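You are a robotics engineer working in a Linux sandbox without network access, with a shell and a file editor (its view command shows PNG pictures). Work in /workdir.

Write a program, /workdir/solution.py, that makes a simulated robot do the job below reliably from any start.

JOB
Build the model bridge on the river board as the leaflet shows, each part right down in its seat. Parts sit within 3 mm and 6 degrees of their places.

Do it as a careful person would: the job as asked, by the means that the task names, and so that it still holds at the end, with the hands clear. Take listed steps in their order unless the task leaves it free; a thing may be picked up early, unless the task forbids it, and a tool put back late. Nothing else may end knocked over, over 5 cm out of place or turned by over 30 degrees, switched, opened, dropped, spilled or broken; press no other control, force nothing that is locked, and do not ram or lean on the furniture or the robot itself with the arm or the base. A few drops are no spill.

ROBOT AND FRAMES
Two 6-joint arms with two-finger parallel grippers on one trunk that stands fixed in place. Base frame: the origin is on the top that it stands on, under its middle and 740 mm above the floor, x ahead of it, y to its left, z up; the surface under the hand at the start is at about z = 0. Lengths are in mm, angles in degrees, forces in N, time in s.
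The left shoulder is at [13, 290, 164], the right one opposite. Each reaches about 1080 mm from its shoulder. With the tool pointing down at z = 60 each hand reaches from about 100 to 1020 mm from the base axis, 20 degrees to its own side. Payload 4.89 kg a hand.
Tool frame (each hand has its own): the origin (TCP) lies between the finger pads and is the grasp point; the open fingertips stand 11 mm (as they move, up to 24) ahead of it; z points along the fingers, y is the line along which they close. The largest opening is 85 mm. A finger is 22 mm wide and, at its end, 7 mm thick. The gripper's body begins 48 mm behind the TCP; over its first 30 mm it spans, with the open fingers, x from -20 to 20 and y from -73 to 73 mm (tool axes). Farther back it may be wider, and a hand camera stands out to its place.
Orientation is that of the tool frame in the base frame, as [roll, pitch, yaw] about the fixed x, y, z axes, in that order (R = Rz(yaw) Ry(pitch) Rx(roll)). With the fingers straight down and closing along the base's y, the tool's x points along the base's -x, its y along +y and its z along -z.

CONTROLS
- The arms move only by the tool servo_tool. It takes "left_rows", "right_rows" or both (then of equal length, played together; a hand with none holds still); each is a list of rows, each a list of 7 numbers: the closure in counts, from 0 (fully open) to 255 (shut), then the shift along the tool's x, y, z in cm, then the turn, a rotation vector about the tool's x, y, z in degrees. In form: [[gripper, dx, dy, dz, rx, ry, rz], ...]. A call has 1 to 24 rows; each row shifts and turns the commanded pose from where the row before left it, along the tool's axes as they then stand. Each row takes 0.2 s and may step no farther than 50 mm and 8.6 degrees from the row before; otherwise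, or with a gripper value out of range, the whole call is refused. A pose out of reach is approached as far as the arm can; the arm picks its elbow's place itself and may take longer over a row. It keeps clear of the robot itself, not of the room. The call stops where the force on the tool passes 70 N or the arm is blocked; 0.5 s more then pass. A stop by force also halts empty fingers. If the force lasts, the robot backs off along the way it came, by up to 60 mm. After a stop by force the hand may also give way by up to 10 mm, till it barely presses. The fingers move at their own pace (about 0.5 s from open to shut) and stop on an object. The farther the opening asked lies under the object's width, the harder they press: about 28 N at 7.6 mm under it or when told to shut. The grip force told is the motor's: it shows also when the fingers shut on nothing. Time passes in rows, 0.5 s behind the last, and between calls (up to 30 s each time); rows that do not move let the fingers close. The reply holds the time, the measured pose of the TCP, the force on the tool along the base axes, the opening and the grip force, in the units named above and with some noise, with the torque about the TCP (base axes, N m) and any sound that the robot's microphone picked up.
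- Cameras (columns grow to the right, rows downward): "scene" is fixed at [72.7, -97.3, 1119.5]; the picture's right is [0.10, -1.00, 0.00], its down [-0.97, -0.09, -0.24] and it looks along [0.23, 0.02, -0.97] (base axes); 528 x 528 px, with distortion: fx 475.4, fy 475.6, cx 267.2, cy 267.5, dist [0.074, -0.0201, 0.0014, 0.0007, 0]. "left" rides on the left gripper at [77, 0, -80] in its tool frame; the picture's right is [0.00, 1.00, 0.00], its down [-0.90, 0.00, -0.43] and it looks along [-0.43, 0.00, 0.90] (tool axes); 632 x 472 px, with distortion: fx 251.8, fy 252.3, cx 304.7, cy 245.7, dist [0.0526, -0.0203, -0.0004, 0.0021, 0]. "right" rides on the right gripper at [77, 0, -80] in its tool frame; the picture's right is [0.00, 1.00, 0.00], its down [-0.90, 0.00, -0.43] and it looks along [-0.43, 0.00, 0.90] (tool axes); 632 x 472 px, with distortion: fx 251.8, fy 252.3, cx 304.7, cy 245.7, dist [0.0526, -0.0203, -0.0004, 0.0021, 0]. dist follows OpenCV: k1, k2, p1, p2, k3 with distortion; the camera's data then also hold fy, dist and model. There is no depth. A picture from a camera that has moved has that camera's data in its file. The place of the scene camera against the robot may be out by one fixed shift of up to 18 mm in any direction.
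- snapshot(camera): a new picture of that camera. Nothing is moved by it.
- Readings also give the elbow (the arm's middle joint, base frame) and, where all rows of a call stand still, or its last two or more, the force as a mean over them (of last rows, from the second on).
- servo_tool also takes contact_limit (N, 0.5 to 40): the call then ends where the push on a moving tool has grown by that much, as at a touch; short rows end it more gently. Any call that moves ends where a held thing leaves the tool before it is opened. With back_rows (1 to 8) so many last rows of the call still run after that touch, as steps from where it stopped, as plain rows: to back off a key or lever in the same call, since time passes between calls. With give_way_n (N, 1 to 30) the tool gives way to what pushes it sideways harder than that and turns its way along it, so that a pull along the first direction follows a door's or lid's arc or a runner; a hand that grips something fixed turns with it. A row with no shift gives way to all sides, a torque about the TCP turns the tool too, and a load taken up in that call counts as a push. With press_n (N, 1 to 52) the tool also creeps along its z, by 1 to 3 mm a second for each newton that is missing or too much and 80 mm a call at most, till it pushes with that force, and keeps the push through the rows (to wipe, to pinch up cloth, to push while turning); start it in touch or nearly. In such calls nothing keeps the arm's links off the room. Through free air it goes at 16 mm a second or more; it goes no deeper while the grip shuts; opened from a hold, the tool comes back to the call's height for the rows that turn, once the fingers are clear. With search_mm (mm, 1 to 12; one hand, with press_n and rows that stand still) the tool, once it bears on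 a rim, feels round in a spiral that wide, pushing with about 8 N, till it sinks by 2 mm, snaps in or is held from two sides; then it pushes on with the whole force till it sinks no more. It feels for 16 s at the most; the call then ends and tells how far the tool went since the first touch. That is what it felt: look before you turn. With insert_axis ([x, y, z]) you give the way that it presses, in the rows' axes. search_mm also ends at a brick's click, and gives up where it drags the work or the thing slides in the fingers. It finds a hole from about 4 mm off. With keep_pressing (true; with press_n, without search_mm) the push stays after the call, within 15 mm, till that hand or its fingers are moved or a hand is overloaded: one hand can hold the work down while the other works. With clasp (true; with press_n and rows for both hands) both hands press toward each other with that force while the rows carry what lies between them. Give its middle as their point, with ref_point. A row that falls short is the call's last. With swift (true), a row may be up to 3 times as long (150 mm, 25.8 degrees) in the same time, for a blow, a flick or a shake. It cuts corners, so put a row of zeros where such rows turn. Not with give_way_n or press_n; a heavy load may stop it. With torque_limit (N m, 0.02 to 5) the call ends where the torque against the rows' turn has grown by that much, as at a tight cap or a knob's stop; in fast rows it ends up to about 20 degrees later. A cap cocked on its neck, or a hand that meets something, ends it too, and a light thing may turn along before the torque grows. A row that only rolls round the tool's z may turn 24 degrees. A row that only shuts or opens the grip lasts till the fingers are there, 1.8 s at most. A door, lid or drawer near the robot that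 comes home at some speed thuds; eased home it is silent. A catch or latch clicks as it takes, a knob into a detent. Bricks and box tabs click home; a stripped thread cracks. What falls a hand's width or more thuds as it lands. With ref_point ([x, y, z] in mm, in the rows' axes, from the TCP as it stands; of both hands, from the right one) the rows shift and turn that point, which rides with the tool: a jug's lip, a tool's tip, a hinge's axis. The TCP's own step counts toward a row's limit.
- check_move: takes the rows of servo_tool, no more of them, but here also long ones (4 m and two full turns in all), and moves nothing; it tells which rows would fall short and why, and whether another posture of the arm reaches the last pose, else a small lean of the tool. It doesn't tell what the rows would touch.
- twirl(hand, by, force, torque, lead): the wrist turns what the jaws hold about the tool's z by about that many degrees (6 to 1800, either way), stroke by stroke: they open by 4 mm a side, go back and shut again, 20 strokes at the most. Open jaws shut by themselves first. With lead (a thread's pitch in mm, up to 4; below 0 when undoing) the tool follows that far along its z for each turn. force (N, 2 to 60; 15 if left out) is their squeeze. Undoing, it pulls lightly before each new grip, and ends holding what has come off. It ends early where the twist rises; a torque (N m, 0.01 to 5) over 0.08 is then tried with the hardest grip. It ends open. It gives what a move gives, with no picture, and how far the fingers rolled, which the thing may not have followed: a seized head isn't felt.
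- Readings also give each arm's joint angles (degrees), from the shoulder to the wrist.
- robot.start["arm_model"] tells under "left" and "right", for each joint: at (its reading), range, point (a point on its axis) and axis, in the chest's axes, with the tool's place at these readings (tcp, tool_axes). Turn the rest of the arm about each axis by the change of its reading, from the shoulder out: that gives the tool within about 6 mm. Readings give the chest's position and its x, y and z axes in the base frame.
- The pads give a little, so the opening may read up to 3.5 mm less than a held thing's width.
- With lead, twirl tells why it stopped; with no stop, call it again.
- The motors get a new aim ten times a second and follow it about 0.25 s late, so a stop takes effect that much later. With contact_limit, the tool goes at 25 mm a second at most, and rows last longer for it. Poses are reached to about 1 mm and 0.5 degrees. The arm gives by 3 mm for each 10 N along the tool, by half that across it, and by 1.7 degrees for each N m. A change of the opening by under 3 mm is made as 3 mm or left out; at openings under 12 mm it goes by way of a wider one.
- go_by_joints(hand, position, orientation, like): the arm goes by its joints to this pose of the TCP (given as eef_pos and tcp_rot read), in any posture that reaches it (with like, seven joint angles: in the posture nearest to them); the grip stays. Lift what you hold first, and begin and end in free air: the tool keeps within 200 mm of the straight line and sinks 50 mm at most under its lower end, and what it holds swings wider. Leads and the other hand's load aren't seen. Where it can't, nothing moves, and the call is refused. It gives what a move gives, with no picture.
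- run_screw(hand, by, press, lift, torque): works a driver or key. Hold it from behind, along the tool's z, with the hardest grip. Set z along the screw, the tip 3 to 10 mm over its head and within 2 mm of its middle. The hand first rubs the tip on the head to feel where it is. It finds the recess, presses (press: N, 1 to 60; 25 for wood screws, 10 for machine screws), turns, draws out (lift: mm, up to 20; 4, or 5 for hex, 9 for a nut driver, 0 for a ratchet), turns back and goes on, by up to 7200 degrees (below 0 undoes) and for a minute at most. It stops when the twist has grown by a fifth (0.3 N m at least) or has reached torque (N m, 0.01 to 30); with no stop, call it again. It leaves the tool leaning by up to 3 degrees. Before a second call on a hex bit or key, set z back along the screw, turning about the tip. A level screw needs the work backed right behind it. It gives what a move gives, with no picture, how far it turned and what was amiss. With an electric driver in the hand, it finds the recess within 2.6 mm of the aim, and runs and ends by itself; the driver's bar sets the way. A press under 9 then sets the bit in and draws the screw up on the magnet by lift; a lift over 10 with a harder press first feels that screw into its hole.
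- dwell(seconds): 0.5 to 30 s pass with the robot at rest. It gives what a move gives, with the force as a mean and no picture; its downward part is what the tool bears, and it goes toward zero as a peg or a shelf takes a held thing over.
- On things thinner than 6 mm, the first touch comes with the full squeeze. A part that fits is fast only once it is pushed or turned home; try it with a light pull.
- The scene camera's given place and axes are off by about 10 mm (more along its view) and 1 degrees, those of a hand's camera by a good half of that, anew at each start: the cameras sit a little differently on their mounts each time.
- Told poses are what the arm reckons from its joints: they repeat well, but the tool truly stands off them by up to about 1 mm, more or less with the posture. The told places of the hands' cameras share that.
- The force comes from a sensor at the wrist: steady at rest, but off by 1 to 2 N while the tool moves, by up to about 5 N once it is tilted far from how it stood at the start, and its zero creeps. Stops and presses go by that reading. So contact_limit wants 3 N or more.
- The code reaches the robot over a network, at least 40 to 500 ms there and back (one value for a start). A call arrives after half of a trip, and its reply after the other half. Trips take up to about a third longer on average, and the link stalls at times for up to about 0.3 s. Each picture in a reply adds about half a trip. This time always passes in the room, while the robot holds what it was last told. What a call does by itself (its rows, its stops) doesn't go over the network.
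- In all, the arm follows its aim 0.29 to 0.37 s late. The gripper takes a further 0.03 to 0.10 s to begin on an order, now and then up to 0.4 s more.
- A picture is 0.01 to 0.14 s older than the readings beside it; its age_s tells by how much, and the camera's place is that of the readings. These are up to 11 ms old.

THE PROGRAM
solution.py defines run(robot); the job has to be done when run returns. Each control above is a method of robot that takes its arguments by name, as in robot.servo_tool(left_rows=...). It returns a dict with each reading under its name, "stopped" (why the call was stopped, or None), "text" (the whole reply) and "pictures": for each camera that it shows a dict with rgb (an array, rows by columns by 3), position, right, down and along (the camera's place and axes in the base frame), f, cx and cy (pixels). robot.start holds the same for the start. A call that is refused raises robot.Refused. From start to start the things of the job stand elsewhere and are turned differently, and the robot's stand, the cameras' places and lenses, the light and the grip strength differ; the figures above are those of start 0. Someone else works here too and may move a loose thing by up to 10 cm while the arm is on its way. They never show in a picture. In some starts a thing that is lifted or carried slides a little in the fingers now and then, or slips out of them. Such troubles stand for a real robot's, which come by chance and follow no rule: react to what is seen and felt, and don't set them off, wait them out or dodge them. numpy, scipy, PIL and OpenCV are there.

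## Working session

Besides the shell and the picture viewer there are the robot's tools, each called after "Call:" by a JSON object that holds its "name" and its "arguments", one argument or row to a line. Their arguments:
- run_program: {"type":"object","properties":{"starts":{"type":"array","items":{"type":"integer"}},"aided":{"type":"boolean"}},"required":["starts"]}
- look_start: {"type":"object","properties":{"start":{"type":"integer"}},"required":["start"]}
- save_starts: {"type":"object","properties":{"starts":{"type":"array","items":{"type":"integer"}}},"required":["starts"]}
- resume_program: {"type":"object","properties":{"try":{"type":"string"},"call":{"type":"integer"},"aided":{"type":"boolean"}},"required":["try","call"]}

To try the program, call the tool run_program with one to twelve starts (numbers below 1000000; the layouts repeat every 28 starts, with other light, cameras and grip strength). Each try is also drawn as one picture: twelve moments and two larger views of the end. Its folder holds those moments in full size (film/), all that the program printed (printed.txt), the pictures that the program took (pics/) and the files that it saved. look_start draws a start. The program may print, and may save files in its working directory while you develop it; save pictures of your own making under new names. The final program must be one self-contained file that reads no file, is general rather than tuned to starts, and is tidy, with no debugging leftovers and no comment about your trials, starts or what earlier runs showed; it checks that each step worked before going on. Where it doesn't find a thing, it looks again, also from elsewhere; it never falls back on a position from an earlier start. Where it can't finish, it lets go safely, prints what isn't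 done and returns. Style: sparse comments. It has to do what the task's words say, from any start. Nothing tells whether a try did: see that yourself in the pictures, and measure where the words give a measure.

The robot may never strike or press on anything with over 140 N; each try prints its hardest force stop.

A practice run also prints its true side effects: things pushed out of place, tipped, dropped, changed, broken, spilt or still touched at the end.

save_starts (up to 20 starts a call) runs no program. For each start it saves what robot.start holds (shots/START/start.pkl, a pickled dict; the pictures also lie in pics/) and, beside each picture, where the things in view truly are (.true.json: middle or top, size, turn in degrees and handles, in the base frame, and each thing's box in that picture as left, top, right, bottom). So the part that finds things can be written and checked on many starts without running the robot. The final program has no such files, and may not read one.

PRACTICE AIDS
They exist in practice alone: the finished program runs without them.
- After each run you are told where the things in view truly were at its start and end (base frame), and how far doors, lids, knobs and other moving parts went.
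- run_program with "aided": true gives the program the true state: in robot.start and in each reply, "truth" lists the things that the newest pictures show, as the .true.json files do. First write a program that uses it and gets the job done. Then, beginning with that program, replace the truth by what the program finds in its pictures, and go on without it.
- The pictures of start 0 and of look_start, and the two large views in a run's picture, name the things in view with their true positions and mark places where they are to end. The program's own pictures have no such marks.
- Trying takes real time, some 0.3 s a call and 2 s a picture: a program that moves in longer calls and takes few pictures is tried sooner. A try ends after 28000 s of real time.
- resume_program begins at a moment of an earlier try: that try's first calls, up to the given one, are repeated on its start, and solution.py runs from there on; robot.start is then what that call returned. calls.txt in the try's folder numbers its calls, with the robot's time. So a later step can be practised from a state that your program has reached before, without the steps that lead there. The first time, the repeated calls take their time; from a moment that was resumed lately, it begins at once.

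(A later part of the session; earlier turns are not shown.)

```bash
cd /workdir && cat src/d_vision.py
```

```text
# ---------------------------------------------------------------- seeing

# Log colour ratios (red to green, both to blue), measured from the table's.
CHROMA = {"table": (0.0, 0.0), "stone": (-0.01, 0.07), "road": (-0.10, -0.15), "paper": (-0.06, -0.07),
          "white": (-0.06, -0.05), "wood": (0.11, 0.30), "green": (-0.43, 0.26), "blue": (-0.45, -0.55),
          "red": (0.85, 0.45), "yellow": (0.16, 1.10), "any": (0.0, 0.0)}
# Where each colour's pixels lie: across and along the drift of the light's colour, and in brightness.
WINDOWS = {"stone": ((-0.12, -0.09, -0.038, -0.018), (-0.04, 0.0, 0.18, 0.26)),
           "road": ((-0.07, -0.04, 0.03, 0.06), (-0.35, -0.25, -0.1, -0.05), (-2.0, -1.5, 0.25, 0.45)),
           "paper": ((-0.09, -0.06, -0.012, 0.005), (-0.2, -0.14, -0.02, 0.02), (-0.1, 0.15, 3, 4)),
           "wood": ((-0.22, -0.16, -0.03, 0.01), (0.13, 0.2, 0.5, 0.62)),
           "green": ((-0.9, -0.75, -0.42, -0.28), (0.0, 0.12, 0.4, 0.52)),
           "blue": ((-0.35, -0.25, 0.02, 0.08), (-1.2, -0.9, -0.3, -0.15)),
           "red": ((0.3, 0.45, 1.2, 1.5), (0.1, 0.25, 0.9, 1.2)),
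           "yellow": ((-1.5, -1.2, -0.28, -0.19), (0.38, 0.5, 2.2, 2.6))}
COLOURS = list(CHROMA)
CHROMAS = np.array(list(CHROMA.values()))
VIVID = [COLOURS.index(c) for c in ("road", "green", "blue", "red", "yellow")]


def sample(image, uv):
    flat = uv.reshape(-1, 2).astype(np.float32)
    rows = np.resize(flat, (len(flat) // 1024 + 1, 1024, 2))
    values = cv2.remap(image, rows, None, cv2.INTER_LINEAR, borderMode=cv2.BORDER_CONSTANT)
    return values.reshape(-1, *image.shape[2:])[:len(flat)].reshape(uv.shape[:-1] + image.shape[2:])


def cast(eye, rays, solids):
    """For each ray the depth, colour, face normal and index of the first solid that it meets."""
    depth, colour = np.full(len(rays), np.inf), np.zeros(len(rays), int)
    normal, index = np.zeros((len(rays), 3)), np.full(len(rays), -1)
    ways = unit(rays)
    for i, solid in enumerate(solids):
        middle = solid.points.mean(0) - eye
        spare = middle @ middle - ((solid.points - middle - eye) ** 2).sum(1).max()
        near = np.flatnonzero(ways @ middle > (np.sqrt(spare) if spare > 0 else -np.inf))
        if len(near):
            t, face = solid.meet(eye, rays[near])
            first = t < depth[near]
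            hit = near[first]
            depth[hit], colour[hit], index[hit] = t[first], COLOURS.index(solid.colour), i
            normal[hit] = UP if solid.round else solid.planes[face[first], :3]
    return depth, colour, normal, index


def told_place(picture):
    T = np.eye(4)
    T[:3, :3] = Rotation.from_matrix(np.column_stack([picture[k] for k in ("right", "down", "along")])).as_matrix()
    T[:3, 3] = picture["position"]
    return T


class Camera:
    """A pinhole at a pose, with the parts of the picture that the robot leaves free."""

    def __init__(self, picture, T):
        self.focal, self.centre = np.array([picture["f"], picture["fy"]]), np.array([picture["cx"], picture["cy"]])
        self.size, self.T = np.array(picture["rgb"].shape[1::-1]), T

    def project(self, points):
        local = (points - self.T[:3, 3]) @ self.T[:3, :3]
        return local[..., :2] / np.maximum(local[..., 2:], 5.0) * self.focal + self.centre, local[..., 2]

    def rays(self, uv):
        return np.c_[(uv - self.centre) / self.focal, np.ones(len(uv))] @ self.T[:3, :3].T

    def on_level(self, uv, z):
        rays = self.rays(uv)
        return self.T[:3, 3] + rays * ((z - self.T[2, 3]) / np.minimum(rays[:, 2], -0.05))[:, None]

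    def cover(self, mask, points, value):
        depth = self.project(points)[1] - 8
        front, back = points[depth > 0], points[depth <= 0]
        if len(front):
            share = depth[depth > 0, None] / (depth[depth > 0, None] - depth[depth <= 0])
            cut = front[:, None] + share[..., None] * (back - front[:, None])
            uv = self.project(np.r_[front, cut.reshape(-1, 3)])[0]
            cv2.fillConvexPoly(mask, cv2.convexHull(uv.round().astype(np.int32)), value)


class View(Camera):
    """One picture, straightened and prepared for finding colours and edges."""

    def __init__(self, picture, told, mount, tints, gripper, links):
        super().__init__(picture, told @ mount)
        self.told = told
        K = np.array([[self.focal[0], 0, self.centre[0]], [0, self.focal[1], self.centre[1]], [0, 0, 1]])
        maps = cv2.initUndistortRectifyMap(K, np.array(picture["dist"], float), None, K, tuple(self.size), cv2.CV_32FC1)
        self.rgb = cv2.remap(picture["rgb"], *maps, cv2.INTER_CUBIC, borderMode=cv2.BORDER_REPLICATE)
        free = cv2.remap(np.ones(self.rgb.shape[:2], np.uint8), *maps, cv2.INTER_NEAREST)
        ball = unit(box_points((-1, 0, 1), (-1, 0, 1), (-1, 0, 1)))
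        for a, b, radius in links:
            self.cover(free, np.vstack([a + (b - a) * t + (radius + 4) * ball for t in (0, 0.25, 0.5, 0.75, 1)]), 0)
        self.room = cv2.erode(free, np.ones((5, 5)), borderValue=0).astype(np.float32)
        for solid in gripper:
            self.cover(free, solid.points, 0)
        self.free = cv2.erode(free, np.ones((13, 13)), borderValue=1) * self.room
        self.gripper = gripper

        sharp = cv2.GaussianBlur(self.rgb.astype(np.float32), (0, 0), 0.6)
        self.scale = cv2.GaussianBlur(sharp.mean(2), (0, 0), 3.0) + 25
        self.slopes = [cv2.Sobel(sharp, cv2.CV_32F, i, 1 - i, scale=1 / 8) for i in (1, 0)]
        logs = np.log(cv2.GaussianBlur(sharp, (0, 0), 0.8) + 4)
        chroma = np.dstack([logs[..., 0] - logs[..., 1], logs[..., :2].mean(2) - logs[..., 2]])
        self.light = logs.mean(2)

        # The table's tint is the commonest one in front of the robot; the camera's earlier pictures have a say too.
        u, v = box_points(np.arange(0, self.size[0], 5), np.arange(0, self.size[1], 5), (0,)).astype(int).T[:2]
        x, y, _ = self.on_level(np.c_[u, v], 0).T
        table = (self.free[v, u] > 0) & (x > -60) & (x < 450) & (np.abs(y) < 520)
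        bins = np.arange(-0.2, 0.45, 0.01)
        counts = ndimage.gaussian_filter(np.histogram2d(*chroma[v, u][table].T, bins=(bins, bins))[0], 2)
        if table.mean() > 0.2 or not tints:
            tints.append(bins[np.array(np.unravel_index(counts.argmax(), counts.shape))] + 0.005)
        self.grey = np.median(tints, 0).astype(np.float32)
        alike = (self.free[v, u] > 0) & (np.abs(chroma[v, u] - self.grey).max(1) < 0.04)
        if alike.mean() > 0.05:
            self.grey = np.median(chroma[v, u][alike], 0)
        self.chroma = chroma - self.grey
        self.light -= np.median(self.light[v, u][alike]) if alike.any() else 4.8

    def hide(self, solids):
        """Leaves out the part of the picture that a held thing covers."""
        mask = np.ones(self.free.shape, np.uint8)
        for solid in solids:
            self.cover(mask, solid.points, 0)
        self.free = self.free * cv2.erode(mask, np.ones((9, 9)), borderValue=1)

    def likeness(self):
        """For each colour, how much each pixel looks like it."""
        a, b = cv2.split(cv2.GaussianBlur(self.chroma, (0, 0), 0.7))
        maps = np.zeros((len(COLOURS), *a.shape), np.float16)
        for name, windows in WINDOWS.items():
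            shares = [np.interp(v, w, (0, 1, 1, 0)) for v, w in zip((a - 0.65 * b, b, self.light), windows)]
            maps[COLOURS.index(name)] = np.min(shares, 0)
        return maps


class Edges:
    """The bits of a shape's edges that ought to show in a view, and what the picture holds across each."""

    def __init__(self, view, shape, T, others, reach, held=False):
        points = apply(T, shape.points)
        uv, depth = view.project(points)
        along = view.project(points + shape.tangents @ T[:3, :3].T)[0] - uv
        normal = unit(along)[:, ::-1] * [1, -1]
        keep = (depth > 25) & (np.linalg.norm(along, axis=1) * depth > 0.3 * view.focal[0])
        keep = np.flatnonzero(keep & (sample(view.room if held else view.free, uv) > 0.99))
        uv, depth, normal = uv[keep], depth[keep], normal[keep]
        solids = [s.moved(T) for s in shape.solids] + others + (view.gripper if held else [])
        rays = view.rays(np.vstack([uv - 1.4 * normal, uv, uv + 1.4 * normal]))
        met, colour, face, index = (v.reshape(3, len(uv), *v.shape[1:]) for v in cast(view.T[:3, 3], rays, solids))
        own = (index >= 0) & (index < len(shape.solids))
        shown = (met[1] > depth - 0.8) & (own[0] | own[2]) & ~(~own & (met < depth - 1.5)).any(0)
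        shown &= ~(own & (colour == COLOURS.index("any")))[::2].any(0)
        crease = (colour[0] == colour[2]) & own[0] & own[2]
        shown &= ~crease | (dot(face[0], face[2]) < 0.8)
        keep, uv, depth, normal = keep[shown], uv[shown], depth[shown], normal[shown]
        self.uv, self.normal, self.count = uv, normal, len(uv)
        self.weight = shape.weights[keep] * np.where(crease[shown], 0.6, 1.0) * np.where(points[keep, 2] < 3, 0.4, 1.0)
        self.outward = (own[0] * 1.0 - own[2])[shown]

        pull = np.c_[normal * view.focal, -dot(normal, uv - view.centre)] / depth[:, None] @ view.T[:3, :3].T @ T[:3, :3]
        self.jacobian = np.c_[pull, np.radians(np.cross(shape.points[keep], pull))]
        self.reach = reach
        across = uv[:, None] + np.arange(-reach - 2, reach + 3)[:, None] * normal[:, None]
        (gx, gy), (nx, ny) = (sample(g, across) for g in view.slopes), normal.T[:, :, None, None]
        steep, sideways = gx * nx + gy * ny, gx * ny - gy * nx
        colour, own = colour[::2, shown], own[::2, shown]
        contrast = CHROMAS[colour[1]] - CHROMAS[colour[0]]
        size = np.linalg.norm(contrast, axis=1)[:, None]

        # Next to a strong colour, a mix of the channels that is blind to the other side ignores its shading too.
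        a, b = (CHROMAS[colour] + view.grey).transpose(2, 0, 1)
        tints = unit(np.exp(np.stack([a / 2, -a / 2, -b], -1)))
        vivid = (own & np.isin(colour, VIVID)).astype(float)
        sign = (vivid[1] - vivid[0])[:, None] * (size > 0.35)
        mix = sign * (np.where(sign > 0, tints[1], tints[0]) - dot(*tints)[:, None] * np.where(sign > 0, tints[0], tints[1]))
        slope, sideways = (np.where(sign != 0, dot(g, unit(mix)[:, None]), np.sqrt((g * g).mean(-1))) for g in (steep, sideways))
        rounded = (colour == COLOURS.index("stone")).all(0)
        slope[rounded] = 1.4 * ndimage.gaussian_filter1d(slope[rounded], 1.3)
        faint = np.where(sign != 0, 0.012 + 0.04 * np.linalg.norm(mix, axis=1)[:, None], 0.016)
        strength = (np.maximum(slope - 0.7 * np.abs(sideways), 0) / (sample(view.scale, across) + 1e-3))[:, 2:-2] ** 2
        chroma = sample(view.chroma, across)
        share = dot(chroma[:, 4:] - chroma[:, :-4], contrast[:, None]) / (size ** 2 + 1e-9)
        doubt = np.clip(1 - size / 0.25, 0.05, 1)
        before, middle, after = slope[:, 1:-3], slope[:, 2:-2], slope[:, 3:-1]
        peak = (middle > before) & (middle >= after) & (sample(view.room, across)[:, 2:-2] > 0.99)
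        self.response = peak * strength / (strength + faint ** 2) * (doubt + (1 - doubt) * np.clip(share / 0.35, 0, 1))
        offset = 0.5 * (before - after) / np.minimum(before - 2 * middle + after, -1e-6)
        self.place = np.arange(-reach, reach + 1) + np.clip(offset, -0.5, 0.5)

    def votes(self, changes, blur):
        """How well the picture bears out each of these small changes of the pose."""
        table = cv2.GaussianBlur(self.response * self.weight[:, None], (2 * int(3 * blur) + 1, 1), blur) * blur * 2.5
        table = np.pad(np.minimum(table, 1), ((0, 0), (1, 1))).astype(np.float32)
        at = np.clip((changes @ self.jacobian.T + self.reach + 1.5).astype(int), 0, 2 * self.reach + 2)
        return table[np.arange(self.count), at].sum(1)

    def matches(self, change, width):
        expected = self.jacobian @ change[:6] + self.outward * change[6]
        score = self.response * np.exp(-0.5 * ((self.place - expected[:, None]) / width) ** 2)
        best = np.arange(self.count), score.argmax(1)
        return self.place[best], score[best] * self.weight


class Fit:
    """A shape's pose, drawn onto the edges in some views.

    spread: how far the guess may be off along and about the shape's axes; search: how far to scan for it."""

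    def __init__(self, views, shape, guess, spread, others=(), search=(0, 0, 0, 0, 0, 0), held=False):
        self.T, self.shape, others = guess, shape, list(others)
        search = np.array(search, float)
        for span in (search, search / 3) if search.any() else ():
            edges = [Edges(v, shape, self.T, others, 24, held) for v in views]
            jacobian = np.vstack([e.jacobian for e in edges])
            if len(jacobian) < 12:
                break
            pixels = span * np.sqrt((jacobian ** 2).mean(0))
            blur = max(1.0, pixels.max() / 9)
            steps = [np.linspace(-s, s, 2 * int(np.ceil(p / blur)) + 1) for s, p in zip(span, pixels)]
            changes = np.stack(np.meshgrid(*steps), -1).reshape(-1, 6).astype(np.float32)
            votes = sum(e.votes(changes, blur) for e in edges if e.count)
            self.T = self.T @ twist(changes[(votes * (1 - 0.03 * ((changes / (search + 1e-9)) ** 2).sum(1))).argmax()])
        # A seventh unknown lets the whole outline seem a little fatter or thinner than it is.
        prior = np.diag(1 / np.r_[spread, 0.25] ** 2)
        for widths in ((2.0, 1.5, 1.2, 1.0), (1.2, 0.9, 0.7, 0.7)):
            self.edges = [Edges(v, shape, self.T, others, 5, held) for v in views]
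            jacobian, change = np.vstack([np.c_[e.jacobian, e.outward] for e in self.edges]), np.zeros(7)
            for width in widths:
                place, weight = map(np.concatenate, zip(*(e.matches(change, width) for e in self.edges)))
                trust = weight / (0.3 ** 2 * max(1.0, weight.sum() / 40))
                normal = jacobian.T * trust @ jacobian + prior
                change = np.linalg.solve(normal, jacobian.T * trust @ place - prior @ np.r_[untwist(inv(guess) @ self.T), 0])
            self.T = self.T @ twist(change)
        self.count = len(jacobian)
        self.support = weight.sum() / max(sum(e.weight.sum() for e in self.edges), 8)
        self.covariance = np.linalg.inv(normal)[:6, :6]
        self.doubt = np.sqrt(np.diag(self.covariance))


class Template:
    """A shape as spots of colour within a ring that is free of its main colour, from any side."""

    def __init__(self, shape):
        self.shape, self.known = shape, np.zeros(18 * 16, bool)
        self.points, self.colours = np.zeros((18 * 16, 120, 3), np.float32), np.zeros((18 * 16, 120), int)
        self.stride = float(np.clip(shape.size[:2].min() / 4, 4, 20))
        spots, colours, area = self.spots(UP)
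        shares = np.bincount(colours, minlength=len(COLOURS)) / len(colours)
        self.main = int(np.argmax(shares * np.where(np.array(COLOURS) == "wood", 0.1, 1)))
        self.level, self.area = spots[colours == self.main, 2].mean(), area * shares[self.main]
        self.painted = np.vstack([s.points for s in shape.solids if s.colour == COLOURS[self.main]])

    def spots(self, toward):
        across = np.linalg.svd(toward[None])[2][1:]
        flat = self.shape.hull.points @ across.T
        lattice = np.arange(300)[:, None] * [0.7549, 0.5698] % 1
        eye = 1e5 * toward
        rays = ((flat.min(0) + lattice * np.ptp(flat, axis=0)) @ across - eye) / 1e5
        depth, colour, _, index = cast(eye, rays, self.shape.solids)
        shown = (index >= 0) & np.isin(colour, [COLOURS.index(c) for c in WINDOWS])
        return eye + rays[shown] * depth[shown, None], colour[shown], shown.mean() * np.ptp(flat, axis=0).prod()

    def aspects(self, towards):
        """Spots and their colours as seen from each of these directions."""
        x, y, z = unit(towards).T
        keys = (np.round(np.degrees(np.arctan2(y, x)) / 20) % 18 * 16 + np.round(np.degrees(np.arccos(z)) / 12)).astype(int)
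        for key in np.unique(keys[~self.known[keys]]):
            toward = pose(yaw=20 * (key // 16), pitch=12 * (key % 16))[:3, 2]
            spots, colours, _ = self.spots(toward)
            ways = disc(1, 0, 24)[:, :2] @ np.linalg.svd(toward[None])[2][1:]
            corners = (self.painted[(ways @ self.painted.T).argmax(1)] + self.stride * ways)[np.r_[:24, 0]]
            run = np.r_[0, np.linalg.norm(np.diff(corners, axis=0), axis=1).cumsum()]
            ring = np.column_stack([np.interp(np.linspace(0, run[-1], 40, endpoint=False), run, c) for c in corners.T])
            self.points[key], self.known[key] = np.r_[np.resize(spots, (80, 3)), ring], True
            self.colours[key] = np.r_[np.resize(colours, 80), np.full(40, self.main)]
        return self.points[keys], self.colours[keys]

    def scores(self, views, poses):
        """For each pose: how well the colours agree, and what share of the spots is in sight."""
        turns, places, agreement, seen = poses[:, :3, :3], poses[:, :3, 3], 0, 0
        for view in views:
            points, colours = self.aspects(np.einsum("nji,nj->ni", turns, view.T[:3, 3] - places) - self.shape.middle)
            uv = view.project(points @ turns.transpose(0, 2, 1) + places[:, None])[0]
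            u, v = (np.clip(uv[..., i] + 0.5, 0, view.size[i] - 1).astype(int) for i in (0, 1))
            free = view.free[v, u]
            alike = view.likeness[colours, v, u] * free
            agreement += alike[:, :80].mean(1) - alike[:, 80:].mean(1)
            seen += free[:, :80].mean(1)
        return agreement / np.maximum(seen, 0.6), seen

    def agreement(self, views, T):
        return [float(v[0]) for v in self.scores(views, T[None])]

    def judged(self, views, fit):
        fit.colour, fit.seen = self.agreement(views, fit.T)
        fit.merit = fit.support + 0.5 * fit.colour
        return fit

    def seeds(self, view, unexplained, colour=None):
        """Places of the patches of its main colour that are near enough and of a likely size."""
        mask = ((view.likeness[COLOURS.index(colour) if colour else self.main] > 0.5) & unexplained).astype(np.uint8)
        mask = cv2.morphologyEx(mask, cv2.MORPH_OPEN, np.ones((3, 3)))
        labels = cv2.connectedComponents(cv2.dilate(mask, np.ones((5, 5))))[1]
        found = []
        for i, box in enumerate(ndimage.find_objects(labels), 1):
            v, u = np.nonzero((labels[box] == i) & (mask[box] > 0))
            points = view.on_level(np.c_[u + box[1].start, v + box[0].start], self.level)
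            area = (view.project(points)[1] ** 3).sum() / view.focal.prod() / max(view.T[2, 3] - self.level, 30)
            middle = np.median(points, 0)
            near = np.linalg.norm(middle - view.T[:3, 3]) < 500 + self.shape.size.max()
            if area > 0.15 * self.area and len(u) > 25 and near:
                found.append((abs(np.log(area / self.area)), middle))
        return [middle for _, middle in sorted(found, key=lambda f: f[0])[:6]]

    def guesses(self, views, seed, yaws=None):
        """The few likeliest poses round a seed, upright on the table."""
        turn = float(np.clip(1200 / self.shape.size[:2].max(), 5, 15))
        yaws = np.arange(0, self.shape.period, turn) if yaws is None else yaws

        def scan(middle, reach, stride, yaws):
            steps = stride * np.arange(-int(reach / stride), int(reach / stride) + 1)
            grid = box_points(middle[0] + steps, middle[1] + steps, yaws)
            return grid, self.scores(views, twists(grid * [1, 1, 0], grid * UP))[0]

        grid, score = scan(seed, 0.45 * self.shape.size.max(), 1.5 * self.stride, yaws)
        found, least = [], max(0.3, 0.75 * score.max())
        while len(found) < 3 and score.max() > least:
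            best = grid[score.argmax()]
            alike = np.abs(wrap(grid[:, 2] - best[2], self.shape.period)) < 25
            score[alike & (np.linalg.norm((grid - best)[:, :2], axis=1) < 2.4 * self.stride)] = 0
            near, fine = scan(best, 1.5 * self.stride, self.stride / 2, best[2] + np.arange(-3, 4) * turn / 2)
            x, y, yaw = near[fine.argmax()]
            found.append(pose(x, y, 0, yaw))
        return found

    def find(self, views, seed, yaws=None):
        """The best fit round a seed, upright on the table."""
        search = (self.stride, self.stride, 0, 0, 0, np.clip(900 / self.shape.size.max(), 3, 12))
        fits = [Fit(views, self.shape, T, (10, 10, 1, 0.3, 0.3, 8), search=search) for T in self.guesses(views, seed, yaws)]
        return max((self.judged(views, fit) for fit in fits), key=lambda fit: fit.merit, default=None)

    def tumbled_guesses(self, views, eye, seed):
        """The few likeliest poses of any kind on the line from the eye through a seed, by trial and improvement."""
        rng, n, size, centring = np.random.default_rng(0), 4000, self.shape.size.max(), pose(*-self.shape.middle)
        spins = Rotation.random(n, rng).as_rotvec(degrees=True)
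        spins[::2] = np.array([[0, 0, 0], [90, 0, 0], [-90, 0, 0], [0, 90, 0], [0, -90, 0], [180, 0, 0]])[rng.integers(6, size=n // 2)]
        places = seed + (eye - seed) / (eye - seed)[2] * (2 + rng.exponential(35, (n, 1)) - seed[2])
        poses = twists(places + rng.normal(0, 0.08 * size, (n, 3)) * [1, 1, 0], UP * rng.uniform(0, 360, (n, 1))) @ twists(0 * spins, spins)
        poses = poses[np.argsort(-self.scores(views, poses @ centring)[0])[:48]]
        for step in (1, 1, 0.7, 0.7, 0.5, 0.5, 0.3, 0.3):
            changes = step * rng.normal(0, [0.06 * size] * 3 + [12] * 3, (40, 6)) * (rng.random((40, 6)) < 0.5)
            changes[0] = 0
            trials = poses[:, None] @ twists(changes[:, :3], changes[:, 3:])
            scores = self.scores(views, trials.reshape(-1, 4, 4) @ centring)[0].reshape(len(poses), -1)
            poses = trials[np.arange(len(poses)), scores.argmax(1)]
        found, scores = [], scores.max(1)
        for i in np.argsort(-scores):
            if scores[i] > max(0.3, 0.7 * scores.max()) and all(self.shape.apart(poses[i] @ centring, T) > 0.12 * size for T in found):
                found.append(poses[i] @ centring)
        return found[:5]

    def refit(self, views, T, others):
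        """A fit in all six ways."""
        turn = np.clip(700 / self.shape.size[[[1, 2], [0, 2], [0, 1]]].max(1), 4, 12)
        for search in ((4, 4, 4, 0, 0, 0), (0, 0, 0, *turn), (2, 2, 2, 0, 0, 0)):
            fit = Fit(views, self.shape, T, (5, 5, 5, 8, 8, 8), others, search)
            T = fit.T
        return self.judged(views, fit)

    def find_tumbled(self, views, guesses, others):
        """The best fit of any kind; colours tell little of which way up a part lies, so each guess is flipped as well."""
        def flips(T):
            return [turned(T, 180 * axis, apply(T, self.shape.middle)) for axis in T[:3, :3].T[:1 + 2 * (self.shape.period == 360)]]

        fits = [self.refit(views, T, others) for T in guesses]
        fits = sorted(fits, key=lambda fit: -fit.merit)[:2]
        fits += [self.refit(views, T, others) for fit in fits for T in flips(fit.T)]
        return max((fit for fit in fits if self.shape.lowest(fit.T) > -4), key=lambda fit: fit.merit, default=None)


template = functools.cache(Template)


def calibrate(sightings, board):
    """The mounts of the cameras and the place of the board that best explain its fits in views from many sides."""
    cameras = sorted({sighting[0] for sighting in sightings})
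    terms = []
    for camera, told, seen, covariance in sightings:
        lever = inv(seen)
        sway = np.column_stack([untwist(lever @ twist(v) @ inv(lever)) for v in np.diag([0.35] * 3 + [0.04] * 3)])
        spread = covariance + sway @ sway.T
        terms.append((6 * cameras.index(camera) + 3, told, seen, np.linalg.inv(np.linalg.cholesky(spread))))

    def errors(x):
        place = board @ pose(x[0], x[1], 0, x[2])
        misses = [w @ untwist(inv(told @ twist(x[i:i + 6]) @ seen) @ place) for i, told, seen, w in terms]
        return np.concatenate(misses + [(x[3:].reshape(-1, 6) / [5, 5, 5, 0.6, 0.6, 0.6]).ravel()])

    x = least_squares(errors, np.zeros(3 + 6 * len(cameras)), loss="soft_l1", f_scale=2.0).x
    return {c: twist(x[3 + 6 * i:9 + 6 * i]) for i, c in enumerate(cameras)}, board @ pose(x[0], x[1], 0, x[2])
```

```bash
cd /workdir && cat src/g_room.py
```

```text
# ---------------------------------------------------------------- knowing the room

CELLS = box_points(np.arange(-160, 681, 40), np.arange(-960, 961, 40), (0,))
SIGHT = 520.0


class Thing:
    """What stands and moves as one: a loose part, the holder with its trusses, the board with what is built.

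    level: the height that it lies square on; with None it is propped up, and views are those that showed how."""

    def __init__(self, shape, T, level=0.0, views=()):
        self.shape, self.T, self.level, self.views = shape, T, level, list(views)

    def resting(self):
        return self.shape.laid(self.T, self.level)


class Part:
    """One member of a thing."""

    def __init__(self, thing, index=0):
        self.thing, self.index, self.shape = thing, index, thing.shape.members[index][0]

    @property
    def T(self):
        return self.thing.T @ self.thing.shape.members[self.index][1]

    @property
    def middle(self):
        return apply(self.T, self.shape.middle)


class Clutter:
    """Coloured things that are no part of the kit, carved out of space by the views in which bare table shows."""
    STEP = np.array([12.0, 12.0, 24.0])
    points = np.array([[-160.0, -960.0, 4.0], [700.0, 960.0, 148.0]])

    def __init__(self):
        self.voxels = np.stack(np.meshgrid(*map(np.arange, self.points[0], self.points[1] + 1, self.STEP), indexing="ij"), -1)
        self.suspect, self.empty = np.zeros((2, *self.voxels.shape[:3]), bool)
        self.empty[..., -2:] = True
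        self.gaps = np.full(self.empty.shape, 99.0)

    def carve(self, view, unexplained, screened):
        foreign = ((np.linalg.norm(view.chroma, axis=2) > 0.17) & (view.light > -1.2) & unexplained).astype(np.uint8)
        foreign = cv2.dilate(cv2.morphologyEx(foreign, cv2.MORPH_OPEN, np.ones((5, 5))), np.ones((9, 9)))
        uv, depth = view.project(self.voxels)
        seen = (depth > 50) & (depth < 600) & (sample(view.free * ~screened, uv) > 0.99)
        hit = sample(foreign, uv) > 0
        self.suspect |= seen & hit
        self.empty |= seen & ~hit
        filled = self.suspect & ~self.empty
        filled &= ndimage.binary_dilation(ndimage.binary_opening(filled[..., 0], np.ones((2, 2))), iterations=5)[..., None]
        self.gaps = ndimage.distance_transform_edt(~filled, self.STEP) - 8 if filled.any() else self.gaps * 0 + 99

    def distance(self, points):
        inside = np.clip(points, *self.points)
        gaps = ndimage.map_coordinates(self.gaps, np.moveaxis((inside - self.points[0]) / self.STEP, -1, 0), order=1, mode="nearest")
        return gaps + np.linalg.norm(points - inside, axis=-1)


def bodies(things):
    return [body for thing in things for body in moved(thing.shape.bodies, thing.T)]


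def solids(things):
    return [solid for thing in things for solid in moved(thing.shape.solids, thing.T)]


def outline(view, pieces):
    mask = np.zeros(view.free.shape, np.uint8)
    for piece in pieces:
        view.cover(mask, piece.points, 1)
    return cv2.dilate(mask, np.ones((7, 7))) > 0


def convincing(fit, support=0.46):
    """Edges and colours have to agree; glare may wash the colours out, and then the edges must be the clearer."""
    return (fit is not None and fit.seen > 0.6 and fit.colour > 0.1 and fit.support > support
            and fit.support + 0.5 * min(fit.colour, 0.65) > 0.68)


def rough_board_fit(view, guess, least):
    """The board's pose as a camera sees it that may sit well off its told place."""
    fit = Fit([view], BOARD, guess, (10, 10, 10, 1, 1, 3), search=(12, 12, 0, 0, 0, 2))
    fit = Fit([view], BOARD, fit.T, (10, 10, 10, 1, 1, 3), search=(4, 4, 14, 0, 0, 0))
    fit = Fit([view], BOARD, fit.T, (20, 20, 20, 3, 3, 3), search=(4, 4, 4, 0, 0, 0))
    return fit if fit.support > 0.6 and fit.count > least else None


def lookouts(hand, camera):
    """High poses of a hand that don't swing the shoulder out ahead, and which cells of the table each of them shows."""
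    poses = np.array([tool(x, -SIDE[hand] * y, 325, yaw, tilt) for x, y, yaw, tilt in itertools.product(
        (0, 130, 260, 390), range(0, 781, 130), range(-120, 181, 60), (0, 20))])
    posture = Posture(hand, poses)
    good, shown = (posture.slack() > 10) & (-SIDE[hand] * posture.pan < 70), []
    for T, a, b in zip(poses[good] @ camera, posture.a[good], posture.b[good]):
        x, y, z = apply(inv(T), CELLS).T
        seen = (np.abs(x) < 1.05 * z) & (y > -0.85 * z) & (y < np.maximum(0.15 * z, np.abs(x) - 0.3 * z))
        seen &= np.sqrt(x * x + y * y + z * z) < SIGHT
        gaps = segment_gap(T[:3, 3], CELLS[seen, None], np.r_[a[:5], MAST[0]], np.r_[b[:5], MAST[1]])
        seen[seen] = (gaps > np.r_[LINK_RADII[:5], MAST[2]] + 20).all(1)
        shown.append(seen)
    return poses[good], np.array(shown, np.float32)


class Room:
    """What is known to stand where."""

    def __init__(self):
        self.site, self.built, self.things, self.rack = None, [], [], RACK
        self.clutter, self.ground = Clutter(), []

    def everything(self):
        return self.things + [self.site] * (self.site is not None)

    def others(self, thing):
        return [t for t in self.everything() if t is not thing]

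    def leaflets(self):
        return [t for t in self.things if t.shape is LEAFLET]

    def parts(self, *shapes):
        return [Part(t, i) for t in self.things for i, (member, _) in enumerate(t.shape.members) if member in shapes]

    def open_seats(self, shape):
        return [seat for seat in SEATS[shape] if not any(seat is T for _, T in self.built)]

    def missing(self, *shapes):
        return any(len(self.parts(shape)) < len(self.open_seats(shape)) for shape in shapes)

    def back(self):
        """Where the wall behind the leaflet begins, if that has been found."""
        return min((t.T[0, 3] + 115 for t in self.leaflets() if abs(t.T[1, 3] - self.site.T[1, 3]) < 350), default=None)

    def obstacles(self, but=None):
        """Solids to keep clear of, but for one part; until the leaflet is found, all the space where it might stand."""
        x, back = self.site.T[0, 3] if self.site else 0.0, self.back()
        walls = [(back, 2000)] if back else [(max(570, x + 330), 2000), (max(350, x + 130), 270)]
        found = [TABLE] + [block((near, 2000), (-2000, 2000), (0, height), "any") for near, height in walls]
        for thing in self.everything():
            for i, (member, T) in enumerate(thing.shape.members):
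                if not but or (thing, i) != (but.thing, but.index):
                    found += moved(member.bodies, thing.T @ T)
        return found

    def add(self, thing):
        self.things.append(thing)
        self.ground += list(apply(thing.T, thing.shape.hull.points))

    def remove(self, part):
        self.things.remove(part.thing)
        rest = [member for i, member in enumerate(part.thing.shape.members) if i != part.index]
        if rest:
            self.rack = joined("rack", rest)
            self.add(Thing(self.rack, part.thing.T))

    def set_built(self, built):
        self.built, self.site.shape = built, joined("bridge", [(BOARD, pose())] + built, 360)


class Scout:
    """Looks round with the hand cameras and keeps the knowledge of the room up to date."""

    def __init__(self, robot, room, arms):
        self.robot, self.room, self.arms = robot, room, arms
        self.told = {h: inv(arms.measured(h)) @ told_place(robot.start["pictures"][h]) for h in HANDS}
        self.mounts, self.tints = {h: np.eye(4) for h in HANDS}, {h: [] for h in HANDS}
        self.lookouts = {h: lookouts(h, self.told[h]) for h in HANDS}
        self.looks, self.sightings, self.recent = np.zeros(len(CELLS)), [], []

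    def hands(self):
        """The hands of which it is known how their cameras sit."""
        return [h for h in HANDS if sum(sighting[0] == h for sighting in self.sightings) >= 3]

    def look(self, hand):
        picture = self.robot.snapshot(camera=hand)["pictures"][hand]
        T, links = self.arms.measured(hand), list(zip(*MAST))
        for h in HANDS:
            posture = Posture(h, self.arms.measured(h))
            links += list(zip(posture.a[0], posture.b[0], LINK_RADII))[:5 if h == hand else None]
        gripper = [Solid(apply(T, piece)) for piece in gripper_pieces(self.arms.gap(hand))]
        view = View(picture, T @ self.told[hand], self.mounts[hand], self.tints[hand], gripper, links)
        view.hand, view.tool = hand, T
        REC.view(view)  # dev
        return view

    def survey_look(self, hand):
        view = self.look(hand)
        self.recent = self.recent[-13:] + [view]
        uv, depth = view.project(CELLS)
        rays = CELLS - view.T[:3, 3]
        clear = cast(view.T[:3, 3], rays, bodies(t for t in self.room.everything() if t.shape.size[2] > 60))[0] > 0.97
        inside = sample(cv2.erode(view.free, np.ones((41, 41)), borderValue=0), uv) > 0.99
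        self.looks += inside & clear & (depth > 0) & (np.linalg.norm(rays, axis=1) < SIGHT)
        return view

    def look_further(self, focus, width):
        """Takes a picture from where most can be seen of what has been seen least."""
        want = np.exp(-(np.linalg.norm(CELLS[:, :2] - focus[:2], axis=1) / width) ** 2) * 0.3 ** self.looks
        want[CELLS[:, 0] > (self.room.back() or 570)] = 0
        options = []
        for hand in HANDS:
            poses, shown = self.lookouts[hand]
            way = np.linalg.norm(poses[:, :3] - self.arms.aim[hand][:3], axis=1) @ [100, 100, 0, 1]
            options += [(cells @ want / (1 + d / 1500), hand, T, cells) for d, T, cells in zip(way, poses, shown)]
        obstacles = self.room.obstacles()
        options = (o for o in sorted(options, key=lambda o: -o[0]) if descent_room(o[2], 85, obstacles) > 20)
        for _, hand, T, cells in itertools.islice(options, 12):
            self.looks += 0.5 * cells
            if self.arms.travel(hand, T):
                trace("lookout", hand, T[:3, 3], heading(T) + 180)  # dev
                return self.survey_look(hand)
        raise Setback("there is no way to a place to look from")

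    def look_at(self, hand, places, z, yaw):
        """A picture of one of these places from about this height and heading, if the hand can get there."""
        obstacles = self.room.obstacles()
        poses = (pose(*place[:2], z, yaw + turn) @ tool(77 - (z + 80) * np.tan(np.radians(10 + tilt)), 0, 0, 0, tilt)
                 for turn, place, tilt in itertools.product((0, 25, -25), places, (0, 15)))
        poses = (T for T in poses if Posture(hand, T).slack()[0] > 8 and descent_room(T, 85, obstacles) > 20)
        if any(self.arms.travel(hand, T) for T in itertools.islice(poses, 3)):
            return self.survey_look(hand)

    def looks_round(self, place, heights):
        """Pictures of a place from several sides, with the nearer hand first."""
        hands = sorted(self.hands(), key=lambda h: np.linalg.norm(place - SHOULDER[h]))
        for z, hand, turn in itertools.product(heights, hands, (0, 70, -70, 130, -130)):
            x, y, _ = place - SHOULDER[hand]
            view = self.look_at(hand, [place], z, np.degrees(np.arctan2(y, x)) + turn)
            if view:
                yield view

    def sight_board(self, view):
        """Adds a view of the bare board to those that tell how the cameras sit."""
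        room = self.room
        fit = room.site and rough_board_fit(view, room.site.T, 130)
        if not fit:
            seeds = template(BOARD).seeds(view, view.free > 0)[:3]
            fits = (rough_board_fit(view, T, 190) for seed in seeds for T in template(BOARD).guesses([view], seed))
            fit = next(filter(None, fits), None)
            if not fit:
                trace("no board")  # dev
                return False
            self.sightings, room.site = [], Thing(BOARD, fit.T)
        self.sightings.append((view.hand, view.told, inv(view.T) @ fit.T, fit.covariance))
        mounts, room.site.T = calibrate(self.sightings, room.site.resting())
        self.mounts.update(mounts)
        for v in self.recent:
            v.T = v.told @ self.mounts[v.hand]
        trace("board", view.hand, fit.count, fit.support, room.site.T[:2, 3], heading(room.site.T), untwist(mounts[view.hand]))  # dev
        return True

    def study_board(self, hand):
        """Looks at the board from several heights and sides."""
        good = 0
        for z, yaw in ((280, 0), (200, 90), (135, 0), (135, -60), (200, -90), (160, 45), (240, -45)):
            board = self.room.site.T
            places = apply(board, box_points((0, 70, -70, 140, -140), (0,), (0,)))
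            view = good < 4 and self.look_at(hand, places, z, wrap(heading(board) + 90, 180) + SIDE[hand] * yaw)
            good += bool(view and self.sight_board(view))

    def unexplained(self, view, colour=None):
        """The part of a view that shows no known thing, or none of this colour."""
        known = self.room.everything()
        pieces = [s for s in solids(known) if s.colour in (colour, "any")] + bodies(self.room.leaflets()) if colour else bodies(known)
        return ~outline(view, pieces) & (view.free > 0)

    def backdrop(self, thing=None):
        return solids(t for t in self.room.others(thing) if t.shape is not LEAFLET)

    def find_leaflets(self, view):
        for seed in template(LEAFLET).seeds(view, self.unexplained(view))[:3]:
            if not any(np.linalg.norm(seed[:2] - t.T[:2, 3]) < 230 for t in self.room.leaflets()):
                views = [v for v in self.recent if sample(v.free, v.project(seed[None])[0])[0] > 0.5][-5:] or [view]
                fit = template(LEAFLET).find(views, seed, np.arange(-15, 16, 5.0))
                if fit and fit.support > 0.45 and fit.colour > 0.3:
                    trace("leaflet", fit.T[:2, 3], fit.support, fit.colour, fit.seen)  # dev
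                    self.room.things.append(Thing(LEAFLET, fit.T))

    def in_plain_sight(self, view, thing):
        points = apply(thing.T, (thing.shape.hull.points + thing.shape.middle) / 2)
        uv, depth = view.project(points)
        rays = points - view.T[:3, 3]
        hidden = cast(view.T[:3, 3], rays, bodies(self.room.others(thing)))[0] < 1
        return ((sample(view.free, uv) > 0.5) & (depth > 30) & ~hidden).mean() > 0.7 and np.linalg.norm(rays[0]) < SIGHT

    def confirm(self, view, thing):
        """Measures a thing's place anew; tells whether it is still about there."""
        shape, around = thing.shape, self.backdrop(thing)
        if thing.level is None:
            fit = template(shape).refit(thing.views + [view], thing.T, around)
        else:
            up, turn = thing.T[2, :3], min(5, 500 / shape.size.max())
            fit = Fit([view], shape, thing.resting(), by_axis(up, 0.7, 5, 4, 0.25), around, by_axis(up, 0, 4, turn, 0))
        there = convincing(template(shape).judged([view], fit), 0.35)
        if not there and thing.level == 0 and lean(thing.T) < 10:
            trace("doubt", shape.name, fit.support, fit.colour, fit.seen, fit.count)  # dev
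            fit = template(shape).find([view], thing.T[:3, 3])
            there = convincing(fit)
        if there:
            trace("confirm", shape.name, fit.support, fit.colour, fit.seen, fit.count, untwist(inv(thing.T) @ fit.T))  # dev
            thing.T = fit.T
        return there

    def digest(self, view):
        """Drops the things that a view shows to be gone, and adds the upright ones that are new in it."""
        room = self.room
        for thing in list(room.things):
            if thing.shape is not LEAFLET and self.in_plain_sight(view, thing):
                colour = template(thing.shape).agreement([view], thing.T)[0]
                if colour < 0.3 and not self.confirm(view, thing) and colour < 0.15:
                    trace("gone", thing.shape.name, thing.T[:2, 3], colour)  # dev
                    room.things.remove(thing)
        racks = [room.rack] * (room.missing(TRUSS) and all(t.shape is not room.rack for t in room.things))
        for shape in racks + [shape for shape in (DECK, RAMP, BEAM, PIER) if room.open_seats(shape)]:
            for seed in template(shape).seeds(view, self.unexplained(view)):
                fit = template(shape).find([view], seed)
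                if convincing(fit) and clearance(fit.T, shape.cloud, room.obstacles()) > -3:
                    trace("found", shape.name, fit.T[:2, 3], heading(fit.T), fit.support, fit.colour, fit.seen)  # dev
                    room.add(Thing(shape, fit.T))

    def carve(self, view):
        self.room.clutter.carve(view, self.unexplained(view), outline(view, bodies(self.room.leaflets())))

    def take_in(self, view):
        self.digest(view)
        self.carve(view)

    def explore(self):
        """Finds the board, learns from it how the cameras sit, and looks round for the parts."""
        room = self.room
        for hand in HANDS:
            self.arms.rise(hand, 325)
        if not any(self.sight_board(self.look_further(np.array([220.0, 0.0]), 500)) for _ in range(12)):
            raise Setback("the river board was not found")
        for _ in range(4):
            self.find_leaflets(self.recent[-1])
            if room.back():
                break
            self.look_further(room.site.T[:3, 3] + [280, 0, 0], 200)
        for hand in HANDS:
            self.study_board(hand)
        if not self.hands():
            raise Setback("the river board was not seen well enough")
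        room.things = []
        for action, view in itertools.product((self.find_leaflets, self.digest, self.carve), self.recent):
            action(view)
        for _ in range(10):
            if room.missing(*SEATS):
                view = self.look_further(room.site.T[:3, 3], 450)
                self.find_leaflets(view)
                self.take_in(view)

    def examine(self, shape, view, seed):
        """Looks closely at a patch of colour; if it is a part of this shape, whichever way up, that is added."""
        room, views = self.room, [view, *itertools.islice(self.looks_round(seed, (180, 250)), 3)]
        guesses = template(shape).tumbled_guesses(views, view.T[:3, 3], seed)
        guesses += [T for T in room.site.T @ np.array(room.open_seats(shape)) if np.linalg.norm((T[:3, 3] - seed)[:2]) < 120]
        fit = template(shape).find_tumbled(views, guesses, self.backdrop())
        if fit: trace("examined", shape.name, seed, len(views), fit.support, fit.colour, fit.seen, untwist(fit.T))  # dev
        if convincing(fit) and all(np.linalg.norm(apply(fit.T, shape.middle) - part.middle) > 12 for part in room.parts(shape)):
            level = next((z for z in (0.0, BOARD.size[2]) if shape.apart(fit.T, shape.laid(fit.T, z)) < 3), None)
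            room.add(Thing(shape, fit.T, level, views[1:] if level is None else ()))

    def hunt(self, shape, place):
        """Looks for missing parts of a shape, first closely round a place and then ever more widely."""
        self.looks[:], tried = 0, []
        wider = (self.look_further(place, width) for width in (150, 200, 300, 300, 450, 450, 450, 600))
        for view in itertools.chain(itertools.islice(self.looks_round(place, (260,)), 2), wider):
            self.digest(view)
            colours = [COLOURS[template(shape).main]] + ["wood"] * (shape in (DECK, RAMP))
            seeds = [seed for colour in colours for seed in template(shape).seeds(view, self.unexplained(view, colour), colour)]
            seeds = (seed for seed in sorted(seeds, key=lambda seed: np.linalg.norm(seed - place))
                     if all(np.linalg.norm(seed - old) > 35 for old in tried))
            for seed in itertools.islice(seeds, 2):
                if self.room.missing(shape):
                    tried.append(seed)
                    self.examine(shape, view, seed)
            if not self.room.missing(shape):
                return

    def find_board_again(self, hand):
        """Looks from higher up for the board, which has been moved."""
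        site, load = self.room.site, self.arms.load[hand]
        self.arms.rise(hand, 300)
        view = self.look(hand)
        if load:
            view.hide(moved(load.shape.solids, view.tool @ load.T))
        fit = template(site.shape).find([view], site.T[:3, 3], heading(site.T) + np.arange(-45, 46, 5.0))
        if fit and fit.support > 0.5:
            site.T = fit.T
```

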